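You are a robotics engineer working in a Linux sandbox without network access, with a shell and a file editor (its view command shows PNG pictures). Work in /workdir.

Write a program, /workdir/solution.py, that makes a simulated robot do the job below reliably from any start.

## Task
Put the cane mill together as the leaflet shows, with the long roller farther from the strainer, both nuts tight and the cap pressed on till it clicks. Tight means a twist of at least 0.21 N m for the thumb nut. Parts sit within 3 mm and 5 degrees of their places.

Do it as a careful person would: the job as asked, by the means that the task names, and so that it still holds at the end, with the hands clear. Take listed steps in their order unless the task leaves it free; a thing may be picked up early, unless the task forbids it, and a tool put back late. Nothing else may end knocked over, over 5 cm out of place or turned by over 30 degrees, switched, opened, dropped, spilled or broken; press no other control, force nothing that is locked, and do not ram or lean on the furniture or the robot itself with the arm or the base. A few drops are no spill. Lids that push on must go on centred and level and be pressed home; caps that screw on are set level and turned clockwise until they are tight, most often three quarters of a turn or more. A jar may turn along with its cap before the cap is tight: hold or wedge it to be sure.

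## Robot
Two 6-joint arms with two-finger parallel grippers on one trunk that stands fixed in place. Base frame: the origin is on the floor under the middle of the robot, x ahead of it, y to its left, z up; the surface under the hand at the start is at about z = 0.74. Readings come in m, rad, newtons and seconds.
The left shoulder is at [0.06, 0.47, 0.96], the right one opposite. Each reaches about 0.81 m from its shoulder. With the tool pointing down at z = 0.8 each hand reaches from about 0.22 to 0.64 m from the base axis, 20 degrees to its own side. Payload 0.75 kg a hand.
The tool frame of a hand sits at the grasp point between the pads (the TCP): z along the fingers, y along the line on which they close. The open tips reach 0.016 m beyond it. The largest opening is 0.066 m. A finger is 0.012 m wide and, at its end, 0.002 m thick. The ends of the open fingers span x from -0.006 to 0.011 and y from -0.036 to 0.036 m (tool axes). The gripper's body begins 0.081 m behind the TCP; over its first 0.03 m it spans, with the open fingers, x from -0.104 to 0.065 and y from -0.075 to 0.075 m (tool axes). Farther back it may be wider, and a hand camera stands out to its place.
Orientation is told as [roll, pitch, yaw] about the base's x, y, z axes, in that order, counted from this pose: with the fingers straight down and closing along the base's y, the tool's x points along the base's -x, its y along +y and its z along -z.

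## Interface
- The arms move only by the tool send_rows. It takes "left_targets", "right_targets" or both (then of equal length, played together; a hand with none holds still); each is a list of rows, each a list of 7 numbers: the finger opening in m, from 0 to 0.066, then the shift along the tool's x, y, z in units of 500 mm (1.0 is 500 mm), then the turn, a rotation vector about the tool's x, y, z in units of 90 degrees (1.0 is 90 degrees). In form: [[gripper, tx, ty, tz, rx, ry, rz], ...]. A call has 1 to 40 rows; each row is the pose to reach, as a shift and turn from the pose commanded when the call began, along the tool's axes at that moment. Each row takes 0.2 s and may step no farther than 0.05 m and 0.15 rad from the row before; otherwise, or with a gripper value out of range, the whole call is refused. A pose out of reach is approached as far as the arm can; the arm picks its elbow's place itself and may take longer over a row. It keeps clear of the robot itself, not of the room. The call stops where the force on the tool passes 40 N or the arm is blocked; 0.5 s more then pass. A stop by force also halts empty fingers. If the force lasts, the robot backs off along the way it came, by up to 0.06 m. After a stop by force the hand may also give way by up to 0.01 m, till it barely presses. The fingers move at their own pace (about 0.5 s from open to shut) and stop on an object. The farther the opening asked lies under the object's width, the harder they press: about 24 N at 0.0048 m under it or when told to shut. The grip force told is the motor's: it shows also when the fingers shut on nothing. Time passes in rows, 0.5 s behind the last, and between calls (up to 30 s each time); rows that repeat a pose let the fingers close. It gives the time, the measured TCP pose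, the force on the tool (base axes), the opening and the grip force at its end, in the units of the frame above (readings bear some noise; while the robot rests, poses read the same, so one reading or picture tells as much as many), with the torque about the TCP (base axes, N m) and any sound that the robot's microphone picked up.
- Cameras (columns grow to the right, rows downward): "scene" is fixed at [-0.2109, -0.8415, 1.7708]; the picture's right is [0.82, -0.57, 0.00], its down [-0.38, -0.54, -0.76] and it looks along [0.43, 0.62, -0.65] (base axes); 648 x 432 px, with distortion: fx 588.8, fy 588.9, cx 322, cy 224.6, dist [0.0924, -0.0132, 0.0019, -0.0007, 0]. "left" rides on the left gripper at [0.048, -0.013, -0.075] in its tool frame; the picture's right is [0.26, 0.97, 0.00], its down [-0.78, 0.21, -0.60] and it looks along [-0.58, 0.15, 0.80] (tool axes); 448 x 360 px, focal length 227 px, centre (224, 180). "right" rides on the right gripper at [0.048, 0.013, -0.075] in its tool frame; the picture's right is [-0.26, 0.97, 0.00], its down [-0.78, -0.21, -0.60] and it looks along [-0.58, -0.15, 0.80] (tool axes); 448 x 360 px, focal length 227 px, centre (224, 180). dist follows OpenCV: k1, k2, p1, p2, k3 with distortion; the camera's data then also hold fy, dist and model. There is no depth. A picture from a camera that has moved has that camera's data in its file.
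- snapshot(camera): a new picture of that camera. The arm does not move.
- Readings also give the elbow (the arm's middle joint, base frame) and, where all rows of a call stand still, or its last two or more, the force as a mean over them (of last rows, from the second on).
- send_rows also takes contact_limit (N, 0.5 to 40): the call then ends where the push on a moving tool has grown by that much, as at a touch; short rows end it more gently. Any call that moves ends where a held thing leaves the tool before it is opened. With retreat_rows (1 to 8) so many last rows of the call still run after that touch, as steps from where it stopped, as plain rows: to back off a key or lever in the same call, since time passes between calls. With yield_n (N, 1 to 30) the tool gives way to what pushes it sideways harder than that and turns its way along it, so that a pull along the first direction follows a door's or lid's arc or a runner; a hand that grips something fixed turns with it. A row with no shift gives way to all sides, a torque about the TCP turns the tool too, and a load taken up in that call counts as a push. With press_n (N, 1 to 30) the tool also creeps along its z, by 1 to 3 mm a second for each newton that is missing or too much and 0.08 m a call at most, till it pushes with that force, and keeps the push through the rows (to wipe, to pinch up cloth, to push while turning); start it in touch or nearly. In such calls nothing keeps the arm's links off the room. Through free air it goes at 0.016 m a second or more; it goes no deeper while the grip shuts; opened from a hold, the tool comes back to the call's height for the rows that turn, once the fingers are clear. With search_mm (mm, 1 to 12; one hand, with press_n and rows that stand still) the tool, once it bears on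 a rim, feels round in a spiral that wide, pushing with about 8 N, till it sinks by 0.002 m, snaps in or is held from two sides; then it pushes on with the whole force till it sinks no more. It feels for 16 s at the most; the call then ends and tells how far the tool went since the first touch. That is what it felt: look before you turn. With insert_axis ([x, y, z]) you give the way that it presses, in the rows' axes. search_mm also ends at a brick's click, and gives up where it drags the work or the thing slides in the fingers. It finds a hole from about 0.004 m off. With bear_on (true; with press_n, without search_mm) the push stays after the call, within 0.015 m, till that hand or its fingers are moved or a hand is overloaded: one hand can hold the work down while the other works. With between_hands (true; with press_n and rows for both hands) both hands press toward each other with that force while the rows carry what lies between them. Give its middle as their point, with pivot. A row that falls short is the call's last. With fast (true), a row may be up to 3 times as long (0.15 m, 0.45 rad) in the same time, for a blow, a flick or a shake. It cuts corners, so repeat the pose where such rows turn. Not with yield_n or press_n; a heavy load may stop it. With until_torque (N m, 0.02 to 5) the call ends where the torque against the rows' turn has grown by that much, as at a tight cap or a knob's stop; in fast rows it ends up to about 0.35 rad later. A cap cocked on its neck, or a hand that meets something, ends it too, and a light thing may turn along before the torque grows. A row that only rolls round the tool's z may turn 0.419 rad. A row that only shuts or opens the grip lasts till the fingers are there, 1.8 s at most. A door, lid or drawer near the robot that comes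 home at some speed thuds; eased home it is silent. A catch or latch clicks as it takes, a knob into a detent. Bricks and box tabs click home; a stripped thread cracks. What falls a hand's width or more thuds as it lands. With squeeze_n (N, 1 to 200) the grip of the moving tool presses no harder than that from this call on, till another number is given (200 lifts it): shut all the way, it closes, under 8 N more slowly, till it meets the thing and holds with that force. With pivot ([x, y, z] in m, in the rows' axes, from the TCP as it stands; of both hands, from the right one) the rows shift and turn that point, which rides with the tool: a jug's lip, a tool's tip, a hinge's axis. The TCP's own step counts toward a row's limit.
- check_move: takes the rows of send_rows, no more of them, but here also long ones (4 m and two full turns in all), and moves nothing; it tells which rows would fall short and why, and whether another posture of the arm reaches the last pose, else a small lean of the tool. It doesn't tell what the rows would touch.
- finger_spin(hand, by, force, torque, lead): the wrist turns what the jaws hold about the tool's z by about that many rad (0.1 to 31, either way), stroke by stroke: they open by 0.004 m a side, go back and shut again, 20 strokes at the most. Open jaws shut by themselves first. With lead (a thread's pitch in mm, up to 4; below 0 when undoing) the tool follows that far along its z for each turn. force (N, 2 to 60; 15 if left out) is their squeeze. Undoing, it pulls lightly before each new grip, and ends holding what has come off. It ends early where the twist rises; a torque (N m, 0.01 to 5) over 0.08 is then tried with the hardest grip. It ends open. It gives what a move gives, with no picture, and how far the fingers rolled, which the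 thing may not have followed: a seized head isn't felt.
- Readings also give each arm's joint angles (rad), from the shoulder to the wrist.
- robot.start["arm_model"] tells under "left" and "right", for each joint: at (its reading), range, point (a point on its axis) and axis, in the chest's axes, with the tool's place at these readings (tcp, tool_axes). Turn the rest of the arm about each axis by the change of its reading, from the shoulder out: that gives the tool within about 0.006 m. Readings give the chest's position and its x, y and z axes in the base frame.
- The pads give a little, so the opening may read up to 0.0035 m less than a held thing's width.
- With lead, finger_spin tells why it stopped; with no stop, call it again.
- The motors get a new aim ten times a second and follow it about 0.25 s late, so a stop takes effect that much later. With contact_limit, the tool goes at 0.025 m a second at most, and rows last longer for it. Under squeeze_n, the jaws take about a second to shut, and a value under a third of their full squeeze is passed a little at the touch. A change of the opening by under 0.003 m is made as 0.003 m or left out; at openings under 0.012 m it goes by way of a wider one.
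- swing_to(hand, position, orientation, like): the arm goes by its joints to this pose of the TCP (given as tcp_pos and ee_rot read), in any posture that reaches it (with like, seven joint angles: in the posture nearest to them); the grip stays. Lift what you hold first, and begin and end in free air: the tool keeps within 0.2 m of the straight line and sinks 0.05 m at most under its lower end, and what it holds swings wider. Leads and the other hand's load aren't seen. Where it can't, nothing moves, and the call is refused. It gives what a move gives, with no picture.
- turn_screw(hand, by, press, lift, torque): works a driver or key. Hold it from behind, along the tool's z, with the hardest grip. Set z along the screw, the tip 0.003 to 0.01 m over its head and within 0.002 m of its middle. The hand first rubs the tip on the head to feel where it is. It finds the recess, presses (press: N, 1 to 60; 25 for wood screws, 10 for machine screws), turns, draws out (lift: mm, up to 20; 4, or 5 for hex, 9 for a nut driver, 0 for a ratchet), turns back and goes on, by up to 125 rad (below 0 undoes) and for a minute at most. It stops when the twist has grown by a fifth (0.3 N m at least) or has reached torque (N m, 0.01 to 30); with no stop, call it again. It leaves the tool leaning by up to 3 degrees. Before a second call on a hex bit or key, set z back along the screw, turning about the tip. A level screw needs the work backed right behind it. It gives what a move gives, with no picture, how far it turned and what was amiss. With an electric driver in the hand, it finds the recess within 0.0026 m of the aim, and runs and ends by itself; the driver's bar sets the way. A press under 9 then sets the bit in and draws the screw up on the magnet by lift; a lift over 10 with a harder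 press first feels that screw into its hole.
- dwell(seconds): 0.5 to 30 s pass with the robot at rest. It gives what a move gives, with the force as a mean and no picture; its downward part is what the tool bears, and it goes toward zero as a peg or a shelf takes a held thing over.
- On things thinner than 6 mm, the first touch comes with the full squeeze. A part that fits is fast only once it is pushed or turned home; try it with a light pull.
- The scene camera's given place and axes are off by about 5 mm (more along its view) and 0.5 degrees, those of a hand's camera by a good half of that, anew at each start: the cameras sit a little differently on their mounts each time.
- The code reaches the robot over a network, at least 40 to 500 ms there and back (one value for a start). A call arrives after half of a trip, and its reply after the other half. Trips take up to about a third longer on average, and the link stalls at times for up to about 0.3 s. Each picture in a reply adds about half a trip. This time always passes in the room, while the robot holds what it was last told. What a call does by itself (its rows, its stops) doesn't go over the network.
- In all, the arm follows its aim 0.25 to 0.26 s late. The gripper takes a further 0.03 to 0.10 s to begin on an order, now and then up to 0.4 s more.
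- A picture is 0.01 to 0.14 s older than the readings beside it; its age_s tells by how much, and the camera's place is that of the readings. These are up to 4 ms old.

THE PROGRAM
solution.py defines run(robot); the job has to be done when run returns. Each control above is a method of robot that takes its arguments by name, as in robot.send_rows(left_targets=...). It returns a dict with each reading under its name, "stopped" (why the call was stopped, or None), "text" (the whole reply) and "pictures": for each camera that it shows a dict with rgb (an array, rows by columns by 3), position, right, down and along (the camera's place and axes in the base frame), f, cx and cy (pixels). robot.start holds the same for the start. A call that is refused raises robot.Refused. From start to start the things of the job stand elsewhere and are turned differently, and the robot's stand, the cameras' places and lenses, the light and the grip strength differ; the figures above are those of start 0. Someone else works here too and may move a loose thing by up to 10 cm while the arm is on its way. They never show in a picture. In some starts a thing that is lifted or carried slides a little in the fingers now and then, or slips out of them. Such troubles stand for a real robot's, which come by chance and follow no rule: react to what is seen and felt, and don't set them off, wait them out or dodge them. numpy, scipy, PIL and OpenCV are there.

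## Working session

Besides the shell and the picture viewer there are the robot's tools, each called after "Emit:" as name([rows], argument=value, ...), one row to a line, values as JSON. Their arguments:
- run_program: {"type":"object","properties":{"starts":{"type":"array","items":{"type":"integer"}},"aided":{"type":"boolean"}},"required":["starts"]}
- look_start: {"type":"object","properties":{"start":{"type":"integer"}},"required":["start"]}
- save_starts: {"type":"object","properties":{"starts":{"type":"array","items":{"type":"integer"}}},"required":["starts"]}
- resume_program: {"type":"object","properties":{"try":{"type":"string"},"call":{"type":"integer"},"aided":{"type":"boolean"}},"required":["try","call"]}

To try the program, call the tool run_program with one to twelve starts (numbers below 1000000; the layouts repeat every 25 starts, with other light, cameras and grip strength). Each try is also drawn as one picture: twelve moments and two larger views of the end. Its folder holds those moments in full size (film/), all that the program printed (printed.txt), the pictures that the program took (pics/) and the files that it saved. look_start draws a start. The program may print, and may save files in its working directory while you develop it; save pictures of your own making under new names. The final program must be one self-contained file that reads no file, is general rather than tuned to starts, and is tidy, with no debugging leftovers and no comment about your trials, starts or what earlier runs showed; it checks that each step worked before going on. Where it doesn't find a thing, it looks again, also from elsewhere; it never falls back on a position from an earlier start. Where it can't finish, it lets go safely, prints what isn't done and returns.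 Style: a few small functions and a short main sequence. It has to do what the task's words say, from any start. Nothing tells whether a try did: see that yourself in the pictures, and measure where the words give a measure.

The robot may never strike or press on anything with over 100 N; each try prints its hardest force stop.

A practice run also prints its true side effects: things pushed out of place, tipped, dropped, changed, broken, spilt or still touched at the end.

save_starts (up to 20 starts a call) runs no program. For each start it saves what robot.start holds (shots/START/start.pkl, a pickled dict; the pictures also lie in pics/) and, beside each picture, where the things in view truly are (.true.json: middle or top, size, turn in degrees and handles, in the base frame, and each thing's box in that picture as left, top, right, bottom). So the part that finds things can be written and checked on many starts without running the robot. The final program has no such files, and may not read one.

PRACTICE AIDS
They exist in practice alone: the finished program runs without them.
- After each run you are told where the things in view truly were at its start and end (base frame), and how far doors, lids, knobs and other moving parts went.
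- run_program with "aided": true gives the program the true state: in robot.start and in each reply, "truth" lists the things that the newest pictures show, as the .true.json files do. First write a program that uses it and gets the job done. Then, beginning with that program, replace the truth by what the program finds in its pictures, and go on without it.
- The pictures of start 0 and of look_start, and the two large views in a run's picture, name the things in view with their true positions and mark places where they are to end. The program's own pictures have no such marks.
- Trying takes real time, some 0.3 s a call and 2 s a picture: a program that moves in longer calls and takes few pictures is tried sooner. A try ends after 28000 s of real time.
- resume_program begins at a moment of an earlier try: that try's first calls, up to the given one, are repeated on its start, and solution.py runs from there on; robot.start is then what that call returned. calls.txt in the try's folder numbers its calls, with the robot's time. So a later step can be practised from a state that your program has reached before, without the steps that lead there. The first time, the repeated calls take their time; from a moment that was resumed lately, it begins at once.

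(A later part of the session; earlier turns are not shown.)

```bash
cd /workdir; cat src/f_arm.py src/g_plan.py src/h_calib.py
```

```text
# ---------------------------------------------------------------- moving an arm

OPEN = 0.066
PAD = np.array([3.5, 0, 11]) * MM
ROW_SHIFT, ROW_TURN, MOST_ROWS, SETTLING_ROWS = 0.049, 0.147, 40, 3
STIFFNESS, STRAIN_SHARES = np.array([43, 265, 227, 40, 37, 10]), np.array([1, 1, 0.85, 1, 0.6, 0])
RUNG, RUNGS = 0.02, (1, 3, 5, 8, 12)
SHOULDER_TORQUE, REVERSAL_COSTS = 9.8, np.array([3, 20, 14, 0, 0, 0])


class Arm(Linkage):
    """Moves the tool to true poses, allowing for the slack that friction leaves in each joint."""

    def __init__(self, robot, side):
        super().__init__(robot.start, side)
        self.robot, self.opening, self.burden = robot, OPEN, 0.0
        self.read(robot.start)
        self.heading, self.wanted, self.aim = np.zeros(6), self.q, self.q

    def read(self, reply):
        self.reply, self.q = reply, self.angles(reply)
        self.width = reply[self.side + "_gripper_width"]

    @property
    def tool(self):
        return self.true_pose(self.q)

    def slack(self, q, heading):
        """How far the joints stay from their aim while they turn this way."""
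        lever = self.loads(q)
        middle = np.array([0, 0.044 * lever[1], 0.018 * lever[2], 0, 0.001, 0])
        play = np.array([0.0018, 0.002 + 0.033 * lever[1], 0.0063, 0.0013, 0.0028, 0.0024])
        sag = -self.jacobian(q)[2] * self.burden / STIFFNESS
        return middle + sag - heading * (play + np.abs(sag) * [0, 0.49, 0.2, 0.1, 0.1, 0])

    def heading_for(self, q):
        return np.where(np.abs(q - self.wanted) > 0.0003, np.sign(q - self.wanted), self.heading)

    def steps(self, start, end, pace):
        """Joint angles from start to end, no more than a part of a row's length apart."""
        gap = difference(self.forward(end), self.forward(start))
        count = max(np.linalg.norm(gap[:3]) / ROW_SHIFT, np.linalg.norm(gap[3:]) / ROW_TURN, *np.abs(end - start) / 0.2) / pace
        count = int(count) + 1
        while True:
            angles = np.linspace(start, end, count + 1)
            poses = [self.forward(q) for q in angles]
            gaps = np.array([difference(a, b) for a, b in zip(poses, poses[1:])]).reshape(-1, 2, 3)
            if np.all(np.linalg.norm(gaps, axis=2) < [ROW_SHIFT, ROW_TURN]):
                return list(angles[1:])
            count += 1

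    def send(self, aims, openings, **options):
        origin = inverse(self.forward(self.aim))
        shifts = [origin @ self.forward(aim) for aim in aims]
        rows = [[opening, *T[:3, 3] / 0.5, *rotvec(T) / (np.pi / 2)] for opening, T in zip(openings, shifts)]
        self.read(self.robot.send_rows(**{self.side + "_targets": np.array(rows, float).tolist()}, **options))
        self.aim, self.opening = aims[-1], openings[-1]
        if self.reply["stopped"]:
            P('STOPPED', self.reply["stopped"])  # dbg
            self.heading, self.wanted, self.aim = np.zeros(6), self.q, self.q
        return self.reply["stopped"]

    def follow(self, path, opening=None, pace=0.8, free=True, **options):
        """Goes through joint readings. In free air, the readings at the end correct the aim."""
        aims, opening = [self.aim], self.opening if opening is None else opening
        for q in path:
            self.heading = self.heading_for(q)
            taut = self.wanted - self.slack(self.wanted, self.heading)
            if np.abs(taut - aims[-1]).max() > 0.012:
                aims += self.steps(aims[-1], taut, 1.0)
            aims += self.steps(aims[-1], q - self.slack(q, self.heading), pace)
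            self.wanted = q
        aims += aims[-1:] * SETTLING_ROWS
        for first in range(1, len(aims), MOST_ROWS):
            batch = aims[first:first + MOST_ROWS]
            if self.send(batch, [opening] * len(batch), **options):
                raise Setback(self.reply["stopped"])
        if free:
            self.relax()

    def glide(self, T, opening=None, step=0.02, **options):
        """Goes straight to a true pose."""
        start = self.true_pose(self.wanted)
        gap = difference(T, start)
        count = 1 + int(max(np.linalg.norm(gap[:3]) / step, np.linalg.norm(gap[3:]) / 0.1))
        return self.follow([self.readings_for(moved(start, gap[:3] * t, gap[3:] * t)) for t in np.arange(1, count + 1) / count],
                           opening, **options)

    def overloaded(self, q):
        """Whether the shoulder is too weak to rise in this posture. It can still hold and sink."""
        reaches = (np.array(self.frames(q))[[2, 4, 6], :3, 3] - self.shoulder) @ about(2, q[0])[:, 0]
        return reaches @ [8.0, 8.0, 3.5 + self.burden] > SHOULDER_TORQUE

    def column(self, q):
        """Readings from q upward, a rung apart: straight up where the arm can, else in the shoulder's arc."""
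        path = [q]
        while len(path) <= RUNGS[-1]:
            T = self.true_pose(q)
            higher = self.backward(raised(T, RUNG)) - self.misreading(q)
            if self.ease(higher) < -0.15 or (self.burden and higher[1] > q[1] - 0.008):
                higher = self.levelled(q - [0, RUNG / 0.55, 0, 0, 0, 0], T[2, :3])
            path.append(q := higher)
        return path

    def crossing(self, start, end, level):
        """Readings from start to end. An overloaded shoulder rises first; a load is kept level."""
        corner = np.r_[start[0], end[1], start[2:]] if self.burden and end[1] < start[1] else start
        legs = [np.linspace(a, b, int(np.ceil(np.abs(b - a).max() / 0.06)) + 1)[1:] for a, b in ((start, corner), (corner, end))]
        path, ups = np.concatenate(legs + [[end]]), [self.true_pose(q)[2, :3] for q in (start, end)]
        return [self.levelled(q, up) if level else q for q, up in zip(path, unit(np.linspace(*ups, len(path))))]

    def nearest(self, T, point, moving, leeway):
        """The readings that bring a point of the tool closest to its place in pose T by these joints, and the misfit."""
        q, scale = self.wanted, 1 / np.array([0.00025] * 3 + [leeway[0], *leeway])
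        for _ in range(4):
            gap = difference(T @ pose(point), self.true_pose(q) @ pose(point)) * scale
            J = self.jacobian(q + self.misreading(q), point) * scale[:, None] * moving
            q = q + np.linalg.solve(J.T @ J + 4 * np.eye(6), J.T @ gap)
        return q, gap @ gap

    def nudge(self, T, point=PAD, leeway=(0.008, 0.02), opening=None, free=True):
        """A short, exact move of a point of the tool. The tool leans and turns a little rather than let a big joint turn back."""
        choices = []
        for big in itertools.product((1, 0), repeat=3):
            q, misfit = self.nearest(T, point, np.r_[big, 1, 1, 1], leeway)
            heading = self.heading_for(q)
            rising = (heading[1] < 0) * (1e5 if self.overloaded(q) else 40)
            choices.append((misfit + sum(big) + rising + (heading != self.heading) @ REVERSAL_COSTS, q))
        q = min(choices, key=lambda choice: choice[0])[1]
        count = 1 + int(np.linalg.norm(T[:3, 3] - self.true_pose(self.wanted)[:3, 3]) / 0.003)
        return self.follow(np.linspace(self.wanted, q, count + 1)[1:], opening, free=free)

    def swayed(self, aim, point, shifts):
        """The aim changed so that the wrist shifts a point of the tool by each of these level shifts."""
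        J = self.jacobian(self.q + self.misreading(self.q), point)[:2, 3:5]
        aims = np.tile(aim, (len(shifts), 1))
        aims[:, 3:5] += np.asarray(shifts)[:, :2] @ J @ np.linalg.inv(J.T @ J + 0.001 * np.eye(2))
        return list(aims)

    def wiggle(self, size, point):
        """Rubs a point of the tool about, quickly along the arm and slowly across it, where the arm is softer."""
        phase, outward = np.linspace(0, 2 * np.pi, 33)[1:, None], about(2, self.q[0])
        shifts = (size + 0.001) * np.sin(8 * phase) * outward[:, 0] + 2 * size * np.sin(phase) * outward[:, 1]
        aims = self.swayed(self.aim, point, shifts) + [self.aim] * SETTLING_ROWS
        return self.send(aims, [self.opening] * len(aims))

    def lean(self, force, point, sways=()):
        """Bears straight down with a point of the tool by straining each joint as that force would, and eases off.

        Meanwhile the wrist sways that point by these level shifts. Gives the tool's pose under the load.
        """
        strain = self.jacobian(self.q + self.misreading(self.q), point)[2] * -force / STIFFNESS * STRAIN_SHARES
        self.heading = np.where(np.abs(strain) > 0.004, np.sign(strain), self.heading)
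        rest = self.q - self.slack(self.q, self.heading)
        aims = self.steps(self.aim, rest, 1) + list(np.linspace(rest, rest + strain, 3 + int(force / 4))[1:])
        for aim in self.swayed(aims[-1], point, sways) if len(sways) else []:
            aims += list(np.linspace(aims[-1], aim, 4)[1:]) + [aim]
        aims += aims[-1:] * SETTLING_ROWS
        self.send(aims, [self.opening] * len(aims))
        pressed = self.tool
        P('  lean', force, self.reply.get(self.side + '_mean force'), extra(self.reply))  # dbg
        aims = list(np.linspace(self.aim, self.q - self.slack(self.q, self.heading), 4)[1:])
        self.send(aims, [self.opening] * len(aims))
        self.wanted = self.q
        return pressed

    def relax(self):
        """Takes the pose that the tool has come to as the one wanted."""
        self.wanted, self.aim = self.q, self.q - self.slack(self.q, self.heading)

    def grip(self, opening, rows=3):
        self.send([self.aim] * rows, [opening] * rows)

    def look(self):
        picture = self.robot.snapshot(camera=self.side)["pictures"][self.side]
        self.q = self.sharpened(self.q, camera_pose(picture) @ inverse(self.given_mount))
        view = View(picture, self.mount)
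        view.mask = finger_mask(view, self.width)
        view.arm, view.picture, view.q, view.camera = self, picture, self.q, self.tool @ self.mount
        return view


# ---------------------------------------------------------------- choosing grasps

HEADINGS = 24
LOW_TILTS, ALL_TILTS = (-30, -15, 0, 10, 20, 28, 35, 41), (-30, -15, 0, 10, 20, 28, 35, 41, 50, 60, 70, 80, 90)


class Grip:
    """A way to hold a part: where the fingertips end on it and its width there (mm), from which sides and how steeply."""

    def __init__(self, tips, width, sides=range(HEADINGS), tilts=LOW_TILTS, cost=0.0):
        self.width, self.opening = width * MM, min(OPEN, (width + 12) * MM)
        tilt, heading = np.meshgrid(np.radians(tilts), np.array(sides) * 2 * np.pi / HEADINGS)
        self.tilts, self.tools = tilt.ravel(), np.tile(np.eye(4), (tilt.size, 1, 1))
        self.tools[:, :3, :3] = aimed(heading.ravel(), self.tilts)
        self.tools[:, :3, 3] = np.array(tips) * MM - self.tools[:, :3, :3] @ PAD
        self.tools = raised(self.tools, 0.005 * (np.cos(self.tilts) + np.abs(np.sin(self.tilts))))
        self.costs = cost + 0.2 * np.abs(self.tilts - 0.2)


ENDS, FLANKS = (6, 18), (0, 12)
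ROLLER_GRIPS = [Grip((0, 0, 55), 47.5, tilts=ALL_TILTS), Grip((0, 0, 84), 15.6, tilts=ALL_TILTS, cost=0.3)]
GRIPS = {
    "bush": [Grip((0, 0, 8.5), 31.5)],
    "strainer": [Grip((0, 0, 27), 12, tilts=ALL_TILTS)],
    "long roller": ROLLER_GRIPS,
    "short roller": ROLLER_GRIPS,
    "guide": [Grip((15, 0, 66), 52, FLANKS, ALL_TILTS), Grip((15, 0, 72.5), 4, ENDS, ALL_TILTS, cost=0.2)],
    "bridge": [Grip((0, 0, 1.5), 48, ENDS)],
    "nut": [Grip((0, 0, 5), 30)],
    "gear": [Grip((0, 0, 12), 26)],
    "crank": [Grip((0, 0, 3), 26.4, FLANKS)],
    "cap": [Grip((0, 0, 4), 24)],
}
SYMMETRY = {"guide": 1, "bridge": 2, "gear": 4, "crank": 4}


def turns_of(kind, T):
    """The poses in which a part fits as well as in T."""
    count = SYMMETRY.get(kind, HEADINGS)
    return [T @ pose(yaw=2 * np.pi * k / count) for k in range(count)]


def merits(arm, terrain, tools, opening, rise, most=1):
    """How well the arm reaches each tool pose from above and keeps clear there: 1 is well, under 0 not at all."""
    merit = np.minimum(np.minimum(arm.ease(arm.backward(tools)), arm.ease(arm.backward(raised(tools, rise))) + 0.15), most)
    near = np.flatnonzero(merit > -0.2)
    if len(near):
        merit[near] = np.minimum(merit[near], (terrain.clearance(tools[near], gripper_balls(opening)) - 0.001) / 0.008)
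    return merit


@functools.cache
def fitting(kind, grip):
    """Which of a grip's tool poses keep clear of the part itself."""
    T = pose([0.5, 0, TABLE_Z + 0.2])
    return Terrain([SHAPES[kind].at(T)]).clearance(T @ grip.tools, gripper_balls(grip.opening)) > 0.002


class Plan:
    def __init__(self, score, arm, grip, tool, goal):
        self.score, self.arm, self.grip, self.tool, self.goal = score, arm, grip, tool, goal


def grasp_merits(arm, terrain, kind, grip, poses, rise):
    """The merit of each of a grip's tool poses (columns) with the part in each of these poses (rows)."""
    tools = (np.array(poses)[:, None] @ grip.tools).reshape(-1, 4, 4)
    _, first, back = np.unique(np.round(tools[:, :3].reshape(-1, 12) + 1.23e-6, 4), axis=0, return_index=True, return_inverse=True)
    merit = merits(arm, terrain, tools[first], grip.opening, rise)[back].reshape(len(poses), -1)
    return np.where(fitting(kind, grip), merit, -1)


def plan_carry(arms, terrain, kind, start, goals, rise, drop=0.0):
    """The best arm and grasp for taking a part from its start straight to one of the goals."""
    best = Plan(-1, None, None, None, None)
    for arm in arms:
        for grip in GRIPS[kind]:
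            here = grasp_merits(arm, terrain, kind, grip, [start], 0.03)[0]
            if here.max() > 0:
                there = grasp_merits(arm, terrain, kind, grip, raised(np.array(goals), drop), rise - drop)
                worst = np.minimum(here, there)
                scores = np.where(worst > 0, worst + 0.1 * (here + there) + 0.3 * np.exp(-grip.costs / 0.3) * np.minimum(1, 2 * worst), -1)
                g, k = np.unravel_index(scores.argmax(), scores.shape)
                if scores[g, k] > best.score:
                    best = Plan(scores[g, k], arm, grip, grip.tools[k], goals[g])
                    best.info = here[k], there[g, k], np.degrees(grip.tilts[k])
    return best


# ---------------------------------------------------------------- learning the arms' errors

ERROR_SPREAD = np.r_[np.full(6, 0.04), np.full(4, 0.02)]
SIGHTING_SPREAD = np.repeat([0.0005, 0.002], 3)
MILL_MIDDLE = pose([0, 0, 0.06])


def finger_edges(opening):
    lines = np.array([[[8.6, 0.2, 16], [-1.2, 0.15, 16]], [[8.6, 1.2, 16], [14.9, 14.9, -15]],
                      [[-1.2, 0.15, 16], [-15.5, 4, -25]]]) * MM + [0, opening / 2, 0]
    lines = np.r_[lines, lines * [1, -1, 1]]
    return Shape(np.concatenate([lines, np.tile([UP, -UP], (len(lines), 1, 1))], 1))


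def find_mount(arm, pictures):
    """Places the hand's camera by where it sees the open fingers; the pictures' mean blurs all else."""
    view = View({**pictures[0], "rgb": np.mean([picture["rgb"] for picture in pictures], 0)}, arm.given_mount)
    edges, doubt = finger_edges(OPEN), [0.005] * 3 + [0.004] * 3
    fits = [fit(edges, pose(unit(view.eye) * depth), [view], doubt, search=20, reaches=(6, 4, 2)) for depth in np.arange(-15, 16, 3) * MM]
    T, found, _ = fit(edges, max(fits, key=lambda result: result[1])[0], [view], doubt, reaches=(2,))
    arm.mount = inverse(T) @ arm.given_mount
    return found


def sighting(view, mill, search):
    """The mill's pose in a camera's frame, and a matrix that weighs a misfit of it; None if it shows poorly."""
    doubt = np.repeat([0.005, 0.015], 3) * (1 + search / 12)
    T, found, count = max((fit(BASE, moved(mill, turn=view.camera[:3, 2] * roll), [view], doubt, search=search, reaches=(8, 6, 4, 2)[search == 0:])
                           for roll in ((-0.06, 0, 0.06) if search > 20 else (0,))), key=lambda result: result[1])
    if found < 0.4 or count < 80:
        return None
    points, normals, _ = outline(BASE.at(T), view)
    J = np.einsum("ni,nij->nj", normals, pixel_jacobian(view, points, (T @ MILL_MIDDLE)[:3, 3])) / 2
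    spread = np.linalg.inv(J.T @ J + np.eye(6)) + np.diag(SIGHTING_SPREAD ** 2)
    return view.arm, view.q, inverse(view.camera) @ T, np.linalg.inv(np.linalg.cholesky(spread))


def adjust(arms, sightings, mill):
    """Sets the arms' errors so that their sightings agree on the mill's pose, and gives that pose."""
    prior = 1 / np.r_[ERROR_SPREAD, ERROR_SPREAD, 0.05, 0.05, 0.05] ** 2
    for tolerance in np.geomspace(60, 3, 7):
        H, g = np.diag(prior), -prior * np.r_[arms[0].errors, arms[1].errors, 0, 0, 0]
        for arm, q, seen, weights in sightings:
            T = arm.true_pose(q) @ arm.mount @ seen @ MILL_MIDDLE
            joints = arm.jacobian(q + arm.misreading(q), (arm.mount @ seen @ MILL_MIDDLE)[:3, 3])
            J, first = np.zeros((6, 23)), 10 * arms.index(arm)
            J[:, first:first + 10] = np.c_[joints, (joints * arm.loads(q))[:, 1:5]]
            J[[0, 1, 5], [20, 21, 22]] = -1
            J, gap = weights @ J, weights @ difference(mill @ MILL_MIDDLE, T)
            trust = 1 / (1 + gap @ gap / tolerance ** 2)
            H, g = H + trust * J.T @ J, g + trust * J.T @ gap
        step = np.linalg.solve(H, g)
        arms[0].errors, arms[1].errors = arms[0].errors + step[:10], arms[1].errors + step[10:20]
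        mill = moved(mill, [*step[20:22], 0], UP * step[22])
    return mill


def calibrate(arms, views, mill):
    """Learns the arms' errors from their views of the mill, and gives the mill's pose."""
    for search in (42, 10, 0):
        sightings = list(filter(None, (sighting(view, mill, search) for view in views)))
        mill = adjust(arms, sightings, mill)
        P('calib', len(sightings), 'rms', np.round([np.median(np.linalg.norm([w @ difference(mill @ MILL_MIDDLE, a.true_pose(q) @ a.mount @ z @ MILL_MIDDLE) for a, q, z, w in sightings if a is b], axis=1)) for b in arms], 1), mm(mill[:2, 3]))  # dbg
        for view in views:
            view.camera = view.arm.true_pose(view.q) @ view.arm.mount
    if any(sum(seen[0] is arm for seen in sightings) < 4 for arm in arms):
        raise Setback("the mill does not show well enough")
    return mill
```

```bash
cd /workdir; cat src/i_cell.py src/j_find.py src/l_survey.py
```

```text
# ---------------------------------------------------------------- the work place

class Part:
    def __init__(self, kind, T):
        self.kind, self.pose, self.seated = kind, T, False

    @property
    def shape(self):
        return SHAPES[self.kind].at(self.pose)


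def load_balls(shape):
    points = edge_points(shape, 3)
    points = points[np.unique(np.rint(points / 0.007), axis=0, return_index=True)[1]]
    return np.c_[points, np.zeros(len(points))]


class Cell:
    """The two arms and what is known of the things on the table."""

    def __init__(self, robot):
        self.robot, self.arms = robot, [Arm(robot, side) for side in ("left", "right")]
        self.mill, self.parts, self.fixtures, self.busy = None, [], [], None

    def terrain(self, without=None):
        return Terrain([STAND, BASE.at(self.mill)] + self.fixtures + [part.shape for part in self.parts if part is not without])

    def assembly(self, without=None):
        """The mill as far as it is built, in its own frame."""
        return sum((part.shape.at(inverse(self.mill)) for part in self.parts if part.seated and part is not without), BASE)

    def travel(self, arm, T, terrain, load=None):
        """Rises, crosses over and comes down to a tool pose, by the way that keeps clearest."""
        balls = gripper_balls(OPEN) if load is None else np.r_[gripper_balls(arm.width), load_balls(load)]

        def risks(path):
            return 0.05 + 5 * np.exp(-terrain.clearance(np.array([arm.true_pose(q) for q in path]), balls) / 0.008)

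        up, down = arm.column(arm.q), arm.column(arm.readings_for(T))
        up_risks, down_risks, ways = np.cumsum(risks(up)), np.cumsum(risks(down)), []
        for i, j in itertools.product(RUNGS, RUNGS):
            across = arm.crossing(up[i], down[j], load is not None)
            ways.append((up_risks[i] + risks(across).sum() + down_risks[j], up[1:i + 1], across, down[j - 1::-1]))
        _, rise, across, descent = min(ways, key=lambda way: way[0])
        P(' travel risk %.1f' % _, len(rise), len(descent))  # dbg
        arm.follow(rise + across, pace=0.6 if arm.burden else 0.8)
        arm.follow(descent, OPEN if load is None else None)

    def park(self, arm):
        self.travel(arm, pose([0.3, arm.shoulder[1] * 0.95, 1.08], aimed(0, 0.2)), self.terrain())

    def use(self, arm):
        if self.busy not in (None, arm):
            self.park(self.busy)
        self.busy = arm

    def sight_mill(self, view, guess, cover=None, doubt=1.0, without=None):
        """Where this arm, in this posture, sees the mill."""
        T, found, count = fit(self.assembly(without), guess, [view], np.repeat([0.003, 0.008], 3) * doubt, cover, search=5 * (doubt > 0.5), reaches=(4, 3, 2))
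        note('mill', self.busy, view, 'base', T, found, self)  # dbg
        self.found = found  # dbg
        return T

    def sight_part(self, view, part, doubt, search):
        near = [other.shape for other in self.parts if other is not part and np.linalg.norm(other.pose[:3, 3] - part.pose[:3, 3]) < 0.2]
        T, found, _ = fit(SHAPES[part.kind], part.pose, [view], doubt, sum(near, BASE.at(self.mill)), search=search, reaches=(6, 4, 3, 2))
        note('table', self.busy, view, part.kind, T, found, self)  # dbg
        P(' see', mm(difference(T, part.pose)), 'f %.2f' % found)  # dbg
        if found < 0.4:
            raise Setback(f"the {part.kind} is not where it was")
        part.pose = T

    def sight_turn(self, view, part, seen, cover):
        """Measures how a seated roller or gear is turned. Gives its pose as the arm sees it."""
        place, others = seen @ inverse(self.mill) @ part.pose, self.assembly(part).at(seen) + cover
        period = np.pi / 2 if part.kind in SHAFT_ENDS else np.pi / 6
        T, found, count = max((fit(SHAFT_ENDS.get(part.kind, SHAPES[part.kind]), place @ pose(yaw=yaw), [view],
                                   [0.0007, 0.0007, 0.001, 0.001, 0.001, 0.15], others, search=2, reaches=(3, 2, 2))
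                               for yaw in np.arange(-3, 3) * period / 6), key=lambda result: result[1])
        P('  turn', part.kind, mm(difference(T, place)), 'f %.2f' % found, count, 'yaw %.0f' % np.degrees(yaw_of(T))); truth(part)  # dbg
        note('shaft', self.busy, view, part.kind, T, found, self)  # dbg
        if found < 0.45 or count < 25:
            return place
        part.pose = part.pose @ pose(yaw=yaw_of(inverse(place) @ T))
        return T

    def seated(self, kind):
        return [part for part in self.parts if part.seated and part.kind == kind]


# ---------------------------------------------------------------- finding things in many pictures at once

# Means and spreads of lightness, red over green, yellow over blue (logarithms against the table's) and of roughness.
COLOURS = {"table": [(-0.05, 0.005, 0.015, 0.1), (0.1, 0.025, 0.04, 0.2)],
           "steel": [(-0.4, -0.025, -0.05, 0.5), (0.3, 0.035, 0.075, 0.35)],
           "black": [(-1.5, -0.05, -0.12, 0.6), (0.4, 0.04, 0.06, 0.4)],
           "green": [(-0.9, -0.65, -0.11, 0.5), (0.4, 0.2, 0.07, 0.5)],
           "red": [(-0.75, 1.0, 0.45, 0.5), (0.35, 0.3, 0.17, 0.5)],
           "bronze": [(-0.6, 0.22, 0.55, 0.5), (0.5, 0.12, 0.22, 0.5)]}
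PAINT = {"bridge": "green", "crank": "green", "gear": "black", "nut": "black", "bush": "bronze", "cap": "red"}
LOOKS_ALIKE = {"guide": 2 * np.pi, "crank": 2 * np.pi, "bridge": np.pi, "gear": np.pi / 2}
OVERHEAD = View({"rgb": np.zeros((480, 480, 3), np.uint8), "f": 1000, "cx": 240, "cy": 240}, pose(UP, np.diag([1, -1, -1])))


def traits(view):
    """Each pixel's share in the colours and the way its edge would run if level, weighted by how steeply it looks down."""
    flat = (np.stack(np.meshgrid(*map(np.arange, view.mask.shape[::-1])), -1) - view.centre) / view.focal
    rays = np.dstack([flat, np.ones(view.mask.shape)]) @ view.camera[:3, :3].T
    weight = np.maximum(-unit(rays)[..., 2], 0) ** 4 * ~view.mask / (view.eye[2] - TABLE_Z) ** 2
    ground = view.eye + rays * (TABLE_Z - view.eye[2]) / np.minimum(rays[..., 2:], -1e-3)
    rgb = cv2.GaussianBlur(view.rgb.astype(np.float32), (0, 0), 0.6) + 4
    dx, dy = (slope * SLOPE_UNIT for slope in view.slopes)
    energy = np.sum(dx * dx + dy * dy, -1)
    rough = cv2.GaussianBlur(energy / (energy + 0.04 ** 2), (0, 0), 1.5)
    samples = rgb[(weight > 0) & (rough < 0.3) & (np.abs(ground[..., 0] - 0.5) < 0.2) & (np.abs(ground[..., 1]) < 0.48)]
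    if len(samples) < 3000:
        samples, weight = rgb.reshape(-1, 3), 0 * weight
    warmth = samples[:, 0] - samples[:, 2]
    tints = np.log(rgb / np.median(samples[warmth >= np.median(warmth)], 0)) @ [[1 / 3, 1, 0.5], [1 / 3, -1, 0.5], [1 / 3, 0, -1]]
    shares = np.dstack([(1 + np.sum(((np.dstack([tints, rough]) - mean) / spread) ** 2, -1) / 6) ** -5 / np.prod(spread)
                        for mean, spread in COLOURS.values()])
    right, down, along = view.camera[0, :3] + 1j * view.camera[1, :3]
    doubled = np.sum((dx * (right - flat[..., :1] * along) + dy * (down - flat[..., 1:] * along)) ** 2, -1)
    doubled *= energy / (energy + 0.07 ** 2) / (np.abs(doubled) + 1e-12)
    layers = np.dstack([shares / shares.sum(-1, keepdims=True), doubled.real, doubled.imag, np.ones_like(weight)])
    return cv2.pyrDown((layers * weight[..., None]).astype(np.float32))


def inner_points(shape, count):
    """Points spread through a shape's solids."""
    corners = edge_points(shape)
    points = np.random.default_rng(0).uniform(corners.min(0), corners.max(0), (30 * count, 3))
    inside = np.any(np.all(np.c_[points, np.ones(len(points))] @ shape.solids.transpose(0, 2, 1) < -0.0005, 2), 0)
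    return points[inside][:count]


def attitudes(shape, tilts, sides=1, period=2 * np.pi):
    """Rotations in families: a shape tilted (degrees) to so many sides, each with the yaws to try; on end they repeat by the period."""
    radius = np.linalg.norm(np.ptp(edge_points(shape), axis=0)) / 2
    return [(about(1, np.radians(tilt)) @ about(2, 2 * np.pi * side / sides), np.arange(0, 2 * np.pi if tilt % 180 else period, 0.01 / radius))
            for tilt in tilts for side in range(sides if tilt % 180 else 1)]


class Volume:
    """What the views agree on, at each point of the room over the table."""
    CELL, CORNER, SIZE = np.array([3, 3, 4]) * MM, np.array([0.13, -0.66, TABLE_Z]), (240, 440)

    def __init__(self, views, height):
        self.views, images = views, [traits(view) for view in views]
        self.layers = np.zeros((len(COLOURS) + 2, *self.SIZE, int(height / self.CELL[2]) + 1), np.int8)
        for level in range(self.layers.shape[-1]):
            total = 0
            for view, image in zip(views, images):
                plane = np.c_[[0, self.CELL[1], 0], [self.CELL[0], 0, 0], self.CORNER + level * self.CELL * UP - view.eye]
                matrix = np.diag([0.5, 0.5, 1]) @ view.lens @ view.camera[:3, :3].T @ plane
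                total += cv2.warpPerspective(image, matrix, self.SIZE[::-1], flags=cv2.INTER_LINEAR | cv2.WARP_INVERSE_MAP)
            self.layers[..., level] = np.moveaxis(100 * total[..., :-1] / (total[..., -1:] + 0.3), -1, 0)
        bare = cv2.morphologyEx((self.layers[0, ..., 0] > 50).astype(np.uint8), cv2.MORPH_OPEN, np.ones((9, 9), np.uint8))
        border = max(cv2.findContours(bare, cv2.RETR_EXTERNAL, cv2.CHAIN_APPROX_SIMPLE)[0], key=cv2.contourArea)
        self.table = np.argwhere(cv2.fillConvexPoly(np.zeros_like(bare), cv2.convexHull(border), 1)) * self.CELL[:2] + self.CORNER[:2]

    def read(self, layer, places, offsets):
        """A layer's values (0 to 1) at each offset (columns) from each place (rows)."""
        cells, steps = (np.rint(points / self.CELL).astype(np.int32) for points in (places - self.CORNER, offsets))
        _, _, width, height = self.layers.shape
        columns = ((cells[:, 0] * width + cells[:, 1]) * height)[:, None] + (steps[:, 0] * width + steps[:, 1]) * height
        return np.take(self.layers[layer], columns + np.clip(cells[:, 2:] + steps[:, 2], 0, height - 1), mode="clip") * np.float32(0.01)

    def explain(self, shape, colour):
        """Fades a colour around a thing that accounts for it."""
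        corners = np.rint((edge_points(shape) - self.CORNER) / self.CELL).astype(np.int32)[:, 1::-1]
        area = cv2.fillConvexPoly(np.zeros(self.SIZE, np.uint8), cv2.convexHull(corners.copy()), 1)
        self.layers[list(COLOURS).index(colour), cv2.dilate(area, np.ones((7, 7), np.uint8)) > 0] //= 3

    def search(self, shape, colour, families, terrain, count, places):
        """The likeliest poses, best first, of a shape that rests on the terrain."""
        layer, body = list(COLOURS).index(colour), inner_points(shape, 40)
        middle, hull, found = body.mean(0), load_balls(shape)[:, :3], []
        places = np.c_[places, terrain.heights(places)]
        paint = self.read(layer, places, np.outer(np.arange(4, 40, 8) * MM, UP)).max(1)
        coarse = np.all(np.rint((places - self.CORNER) / self.CELL)[:, :2] % 2 == 0, 1)
        places = places[(paint > 0.25) & (coarse | (len(families) == 1))]
        for tilted, yaws in families:
            feet = (hull - middle) @ tilted.T
            feet = feet[np.argsort(feet[:, 2])][::1 + len(feet) // 80]
            T = pose(-tilted @ middle - feet[0] * UP, tilted)
            edges, normals, _ = outline(shape.at(T), OVERHEAD, spacing=4)
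            edges, normals = edges[::1 + len(edges) // 70], normals[::1 + len(edges) // 70] @ [1, -1j]
            for R in about(2, yaws):
                at = np.c_[places[:, :2], terrain.rest(places, (feet - feet[0] * UP) @ R.T)]
                paint = self.read(layer, at, apply(T, body) @ R.T).mean(1)
                at, paint = at[paint > 0.2], paint[paint > 0.2]
                doubled = (normals * (R[0, 0] + 1j * R[1, 0])) ** 2 / len(edges)
                scores = paint * (0.15 * paint + self.read(-2, at, edges @ R.T) @ doubled.real + self.read(-1, at, edges @ R.T) @ doubled.imag)
                found += [(scores[i], pose(at[i], R) @ T) for i in peaks(at, scores, count)]
        ends = np.array([apply(T, [hull.min(0), hull.max(0)]).ravel() for _, T in found])
        return [found[i] for i in peaks(ends, np.array([score for score, _ in found]), count, 0.03)]


def peaks(places, scores, count, apart=0.02):
    scores, best = scores.copy(), []
    while len(best) < count and len(scores) and scores.max() > 0:
        best.append(scores.argmax())
        scores[np.linalg.norm(places - places[best[-1]], axis=1) < apart] = 0
    return best


def best_views(views, T, count, others=Shape()):
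    """The views that show most of a place, from nearest and steepest."""
    points = T[:3, 3] + np.r_[np.c_[0.025 * polygon(6), np.zeros(6)], [0.03 * UP]]

    def worth(view):
        sight = view.eye - T[:3, 3]
        shown = view.shows(view.project(points)) & ~hidden(others.solids, view.eye, points)
        return shown.mean() ** 2 * (sight @ view.camera[:3, 2] < 0) * sight[2] / (sight @ sight)
    return sorted(views, key=worth)[-count:]


def find_mill(views):
    """Where one arm's views show the mill, and how well it fits there."""
    volume = Volume(views, 0.06)
    guesses = volume.search(BASE, "steel", attitudes(BASE, [0]), Terrain([]), 8, volume.table[::3])
    fits = [fit(BASE, T, [view], [0.01] * 3 + [0.05] * 3, search=15, reaches=(8, 6, 4, 2))
            for _, T in guesses for view in best_views(views, T, 2)]
    T, found, _ = max(fits, key=lambda result: result[1] * min(result[2], 150), default=(pose(), 0, 0))
    return pose([*T[:2, 3], TABLE_Z], yaw=yaw_of(T)), found


def find_fixtures(volume, mill):
    """The leaflet, which stands behind the mill, and the rollers' holder."""
    ground, fixtures = Terrain([BASE.at(mill)]), []
    behind = volume.table[volume.table[:, 0] > mill[0, 3] + 0.1]
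    for score, T in volume.search(LEAFLET_FOOT, "steel", [(np.eye(3), np.arange(-0.6, 0.6, 0.03))], ground, 1, behind):
        fixtures += [LEAFLET.at(T)] * int(score > 0.12)
    free = volume.table[Terrain(fixtures).heights(volume.table) < TABLE_Z + 0.001]
    for score, T in volume.search(HOLDER, "bronze", attitudes(HOLDER, [0], period=np.pi), ground, 1, free):
        fixtures += [HOLDER.at(T)] * int(score > 0.25)
    return fixtures, free


def find_part(volume, kind, terrain, others, places, fallen):
    """Where a part of this kind shows best, upright or also fallen, and how well it fits there."""
    shape, sides = SHAPES[kind], 4 if kind in ("guide", "bridge", "crank") else 1
    middle, matches = pose(inner_points(shape, 40).mean(0)), [(0, None, 0)]
    for tilts, sway in [([0], 0.01), (range(60, 121, 10) if "roller" in kind else range(15, 181, 15), 0.15)][:1 + fallen]:
        families = attitudes(shape, tilts, sides, LOOKS_ALIKE.get(kind, 0.01))
        for score, T in volume.search(shape, PAINT.get(kind, "steel"), families, terrain, 6 if sway < 0.1 else 14, places):
            T, found, _ = fit(shape.at(inverse(middle)), T @ middle, best_views(volume.views, T @ middle, 5, others),
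                              [0.006, 0.006, 0.003, sway, sway, 0.15], others, search=4, reaches=(4, 3, 2))
            matches.append((found * score ** 0.25 * (1 - sway), T @ inverse(middle), found))
    find_part.matches = matches  # dbg
    return max(matches, key=lambda match: match[0])[1:]


def longest(rollers, views, others):
    """Which of these rollers' poses shows the long one's shaft best."""
    end = loft(square(5.1), [(1, 128), (1, 144.7)]) + turned((2.5, 144.7), (2.5, 155.2))
    return np.argmax([fit(end, T, best_views(views, T @ pose(0.13 * UP), 5, others), [0.002] * 3 + [0.01, 0.01, 0.3], others, search=2)[1]
                      for T in rollers])


# ---------------------------------------------------------------- taking stock

# Where each hand looks from: its reach (m), its heading toward the middle, its tilt and its spin (degrees).
LOOKOUTS = [(0.27, 12, -5, 0), (0.27, 52, -5, 0), (0.38, 70, 3, 0), (0.38, 44, 3, 0), (0.38, 16, 3, 0), (0.5, 28, 10, 0), (0.5, 54, 14, 0),
            (0.65, 56, 33, 170), (0.65, 34, 33, 170), (0.65, 10, 33, 170)]
# Closer views: the distance (m), the heading against the straight way, the tilt and the spin (rad).
CLOSE_VIEWS = [(0.3, 0.7, 0.25, 0.5), (0.27, 0, 0.3, 1), (0.26, 0, 0.45, 0), (0.27, 0, 0.3, -1), (0.3, -0.7, 0.25, -0.5), (0.36, 0, 0.6, 0)]
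STOCK = ["bridge", "crank"] + ["gear"] * 2 + ["bush"] * 4 + ["cap", "strainer", SHORT, LONG, "guide"] + ["nut"] * 2


def look_round(cell, arm, swerve=0.0):
    views, inward = [], -np.sign(arm.shoulder[1])
    cell.use(arm)
    cell.rise(arm)
    for reach, *angles in LOOKOUTS:
        heading, tilt, spin = np.radians(angles) * [inward, 1, inward] + [swerve, 0, 0]
        place = arm.shoulder * [1, 1, 0] + about(2, heading) @ [reach, 0, CRUISE_Z]
        arm.follow([arm.readings_for(pose(place, aimed(heading, tilt) @ about(2, spin)))], OPEN, pace=0.95)
        views.append(arm.look())
    return views


def look_closely(cell, arm, target, choices=CLOSE_VIEWS):
    views, (x, y, _) = [], arm.outward(pose(target))
    cell.use(arm)
    cell.rise(arm)
    for distance, heading, tilt, spin in choices:
        axes = aimed(np.full(5, np.arctan2(y, x) + heading), tilt + 0.1 * np.arange(5)) @ about(2, spin)
        tools = [pose(target - R @ apply(arm.mount, unit(np.array([0, -0.3, 1])) * distance), R) for R in axes]
        tools = [raised(T, max(0, cell.summit + 0.07 - T[2, 3])) for T in tools]
        for T in [T for T in tools if arm.ease(arm.backward(T)) > 0.4][:1]:
            arm.follow([arm.readings_for(T)], OPEN)
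            views.append(arm.look())
    return views


def find_bearings(cell, swerve):
    """Finds the mill and learns the arms' errors from it. Gives the views taken."""
    views, sights = [], []
    for arm in cell.arms:
        mine = look_round(cell, arm, swerve)
        find_mount(arm, [view.picture for view in mine])
        views += [arm.view(view.picture, view.q) for view in mine]
        sights.append(find_mill(views[-len(mine):]))
        P('mill seen', mm(sights[-1][0][:2, 3]), mm(yaw_of(sights[-1][0])), sights[-1][1])  # dbg
    mill, found = max(sights, key=lambda sight: sight[1])
    if found < 0.4:
        raise Setback("the mill is nowhere to be seen")
    for arm in cell.arms[::-1]:
        views += look_closely(cell, arm, apply(mill, 0.05 * UP))
    cell.mill = calibrate(cell.arms, views, mill)
    return views


def identify(cell, views):
    """Finds in the views the parts that are not accounted for, the plain ones first. Gives those that fit doubtfully."""
    volume, doubtful = Volume(views, cell.summit - TABLE_Z + 0.02), []
    volume.explain(BASE.at(cell.mill), "steel")
    if cell.table is None:
        cell.fixtures, cell.table = find_fixtures(volume, cell.mill)
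    for shape, colour in [(shape, "bronze") for shape in cell.fixtures] + [(part.shape, PAINT.get(part.kind, "steel")) for part in cell.parts]:
        volume.explain(shape, colour)
    for fallen, least in ((False, 0.52), (True, 0.33)):
        for kind in sorted(cell.missing(), key=lambda kind: fallen and "roller" not in kind):
            both = {LONG, SHORT} <= set(cell.missing()) or any(part.fresh for part in cell.parts if "roller" in part.kind)
            T, found = find_part(volume, SHORT if "roller" in kind and both else kind, cell.terrain(), cell.cover(), cell.table, fallen)
            P(' found', kind, fallen, 'f %.2f' % found, T is not None and (mm(T[:3, 3]), round(np.degrees(tilt_of(T)))))  # dbg
            if found > least:
                cell.parts.append(part := Part(kind, T))
                volume.explain(part.shape, PAINT.get(kind, "steel"))
                doubtful += [part] * (found < 0.5)
    rollers = [part for part in cell.parts if "roller" in part.kind and part.fresh]
    if len(rollers) == 2:
        long = longest([part.pose for part in rollers], views, BASE.at(cell.mill))
        rollers[long].kind, rollers[1 - long].kind = LONG, SHORT
    return doubtful
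```

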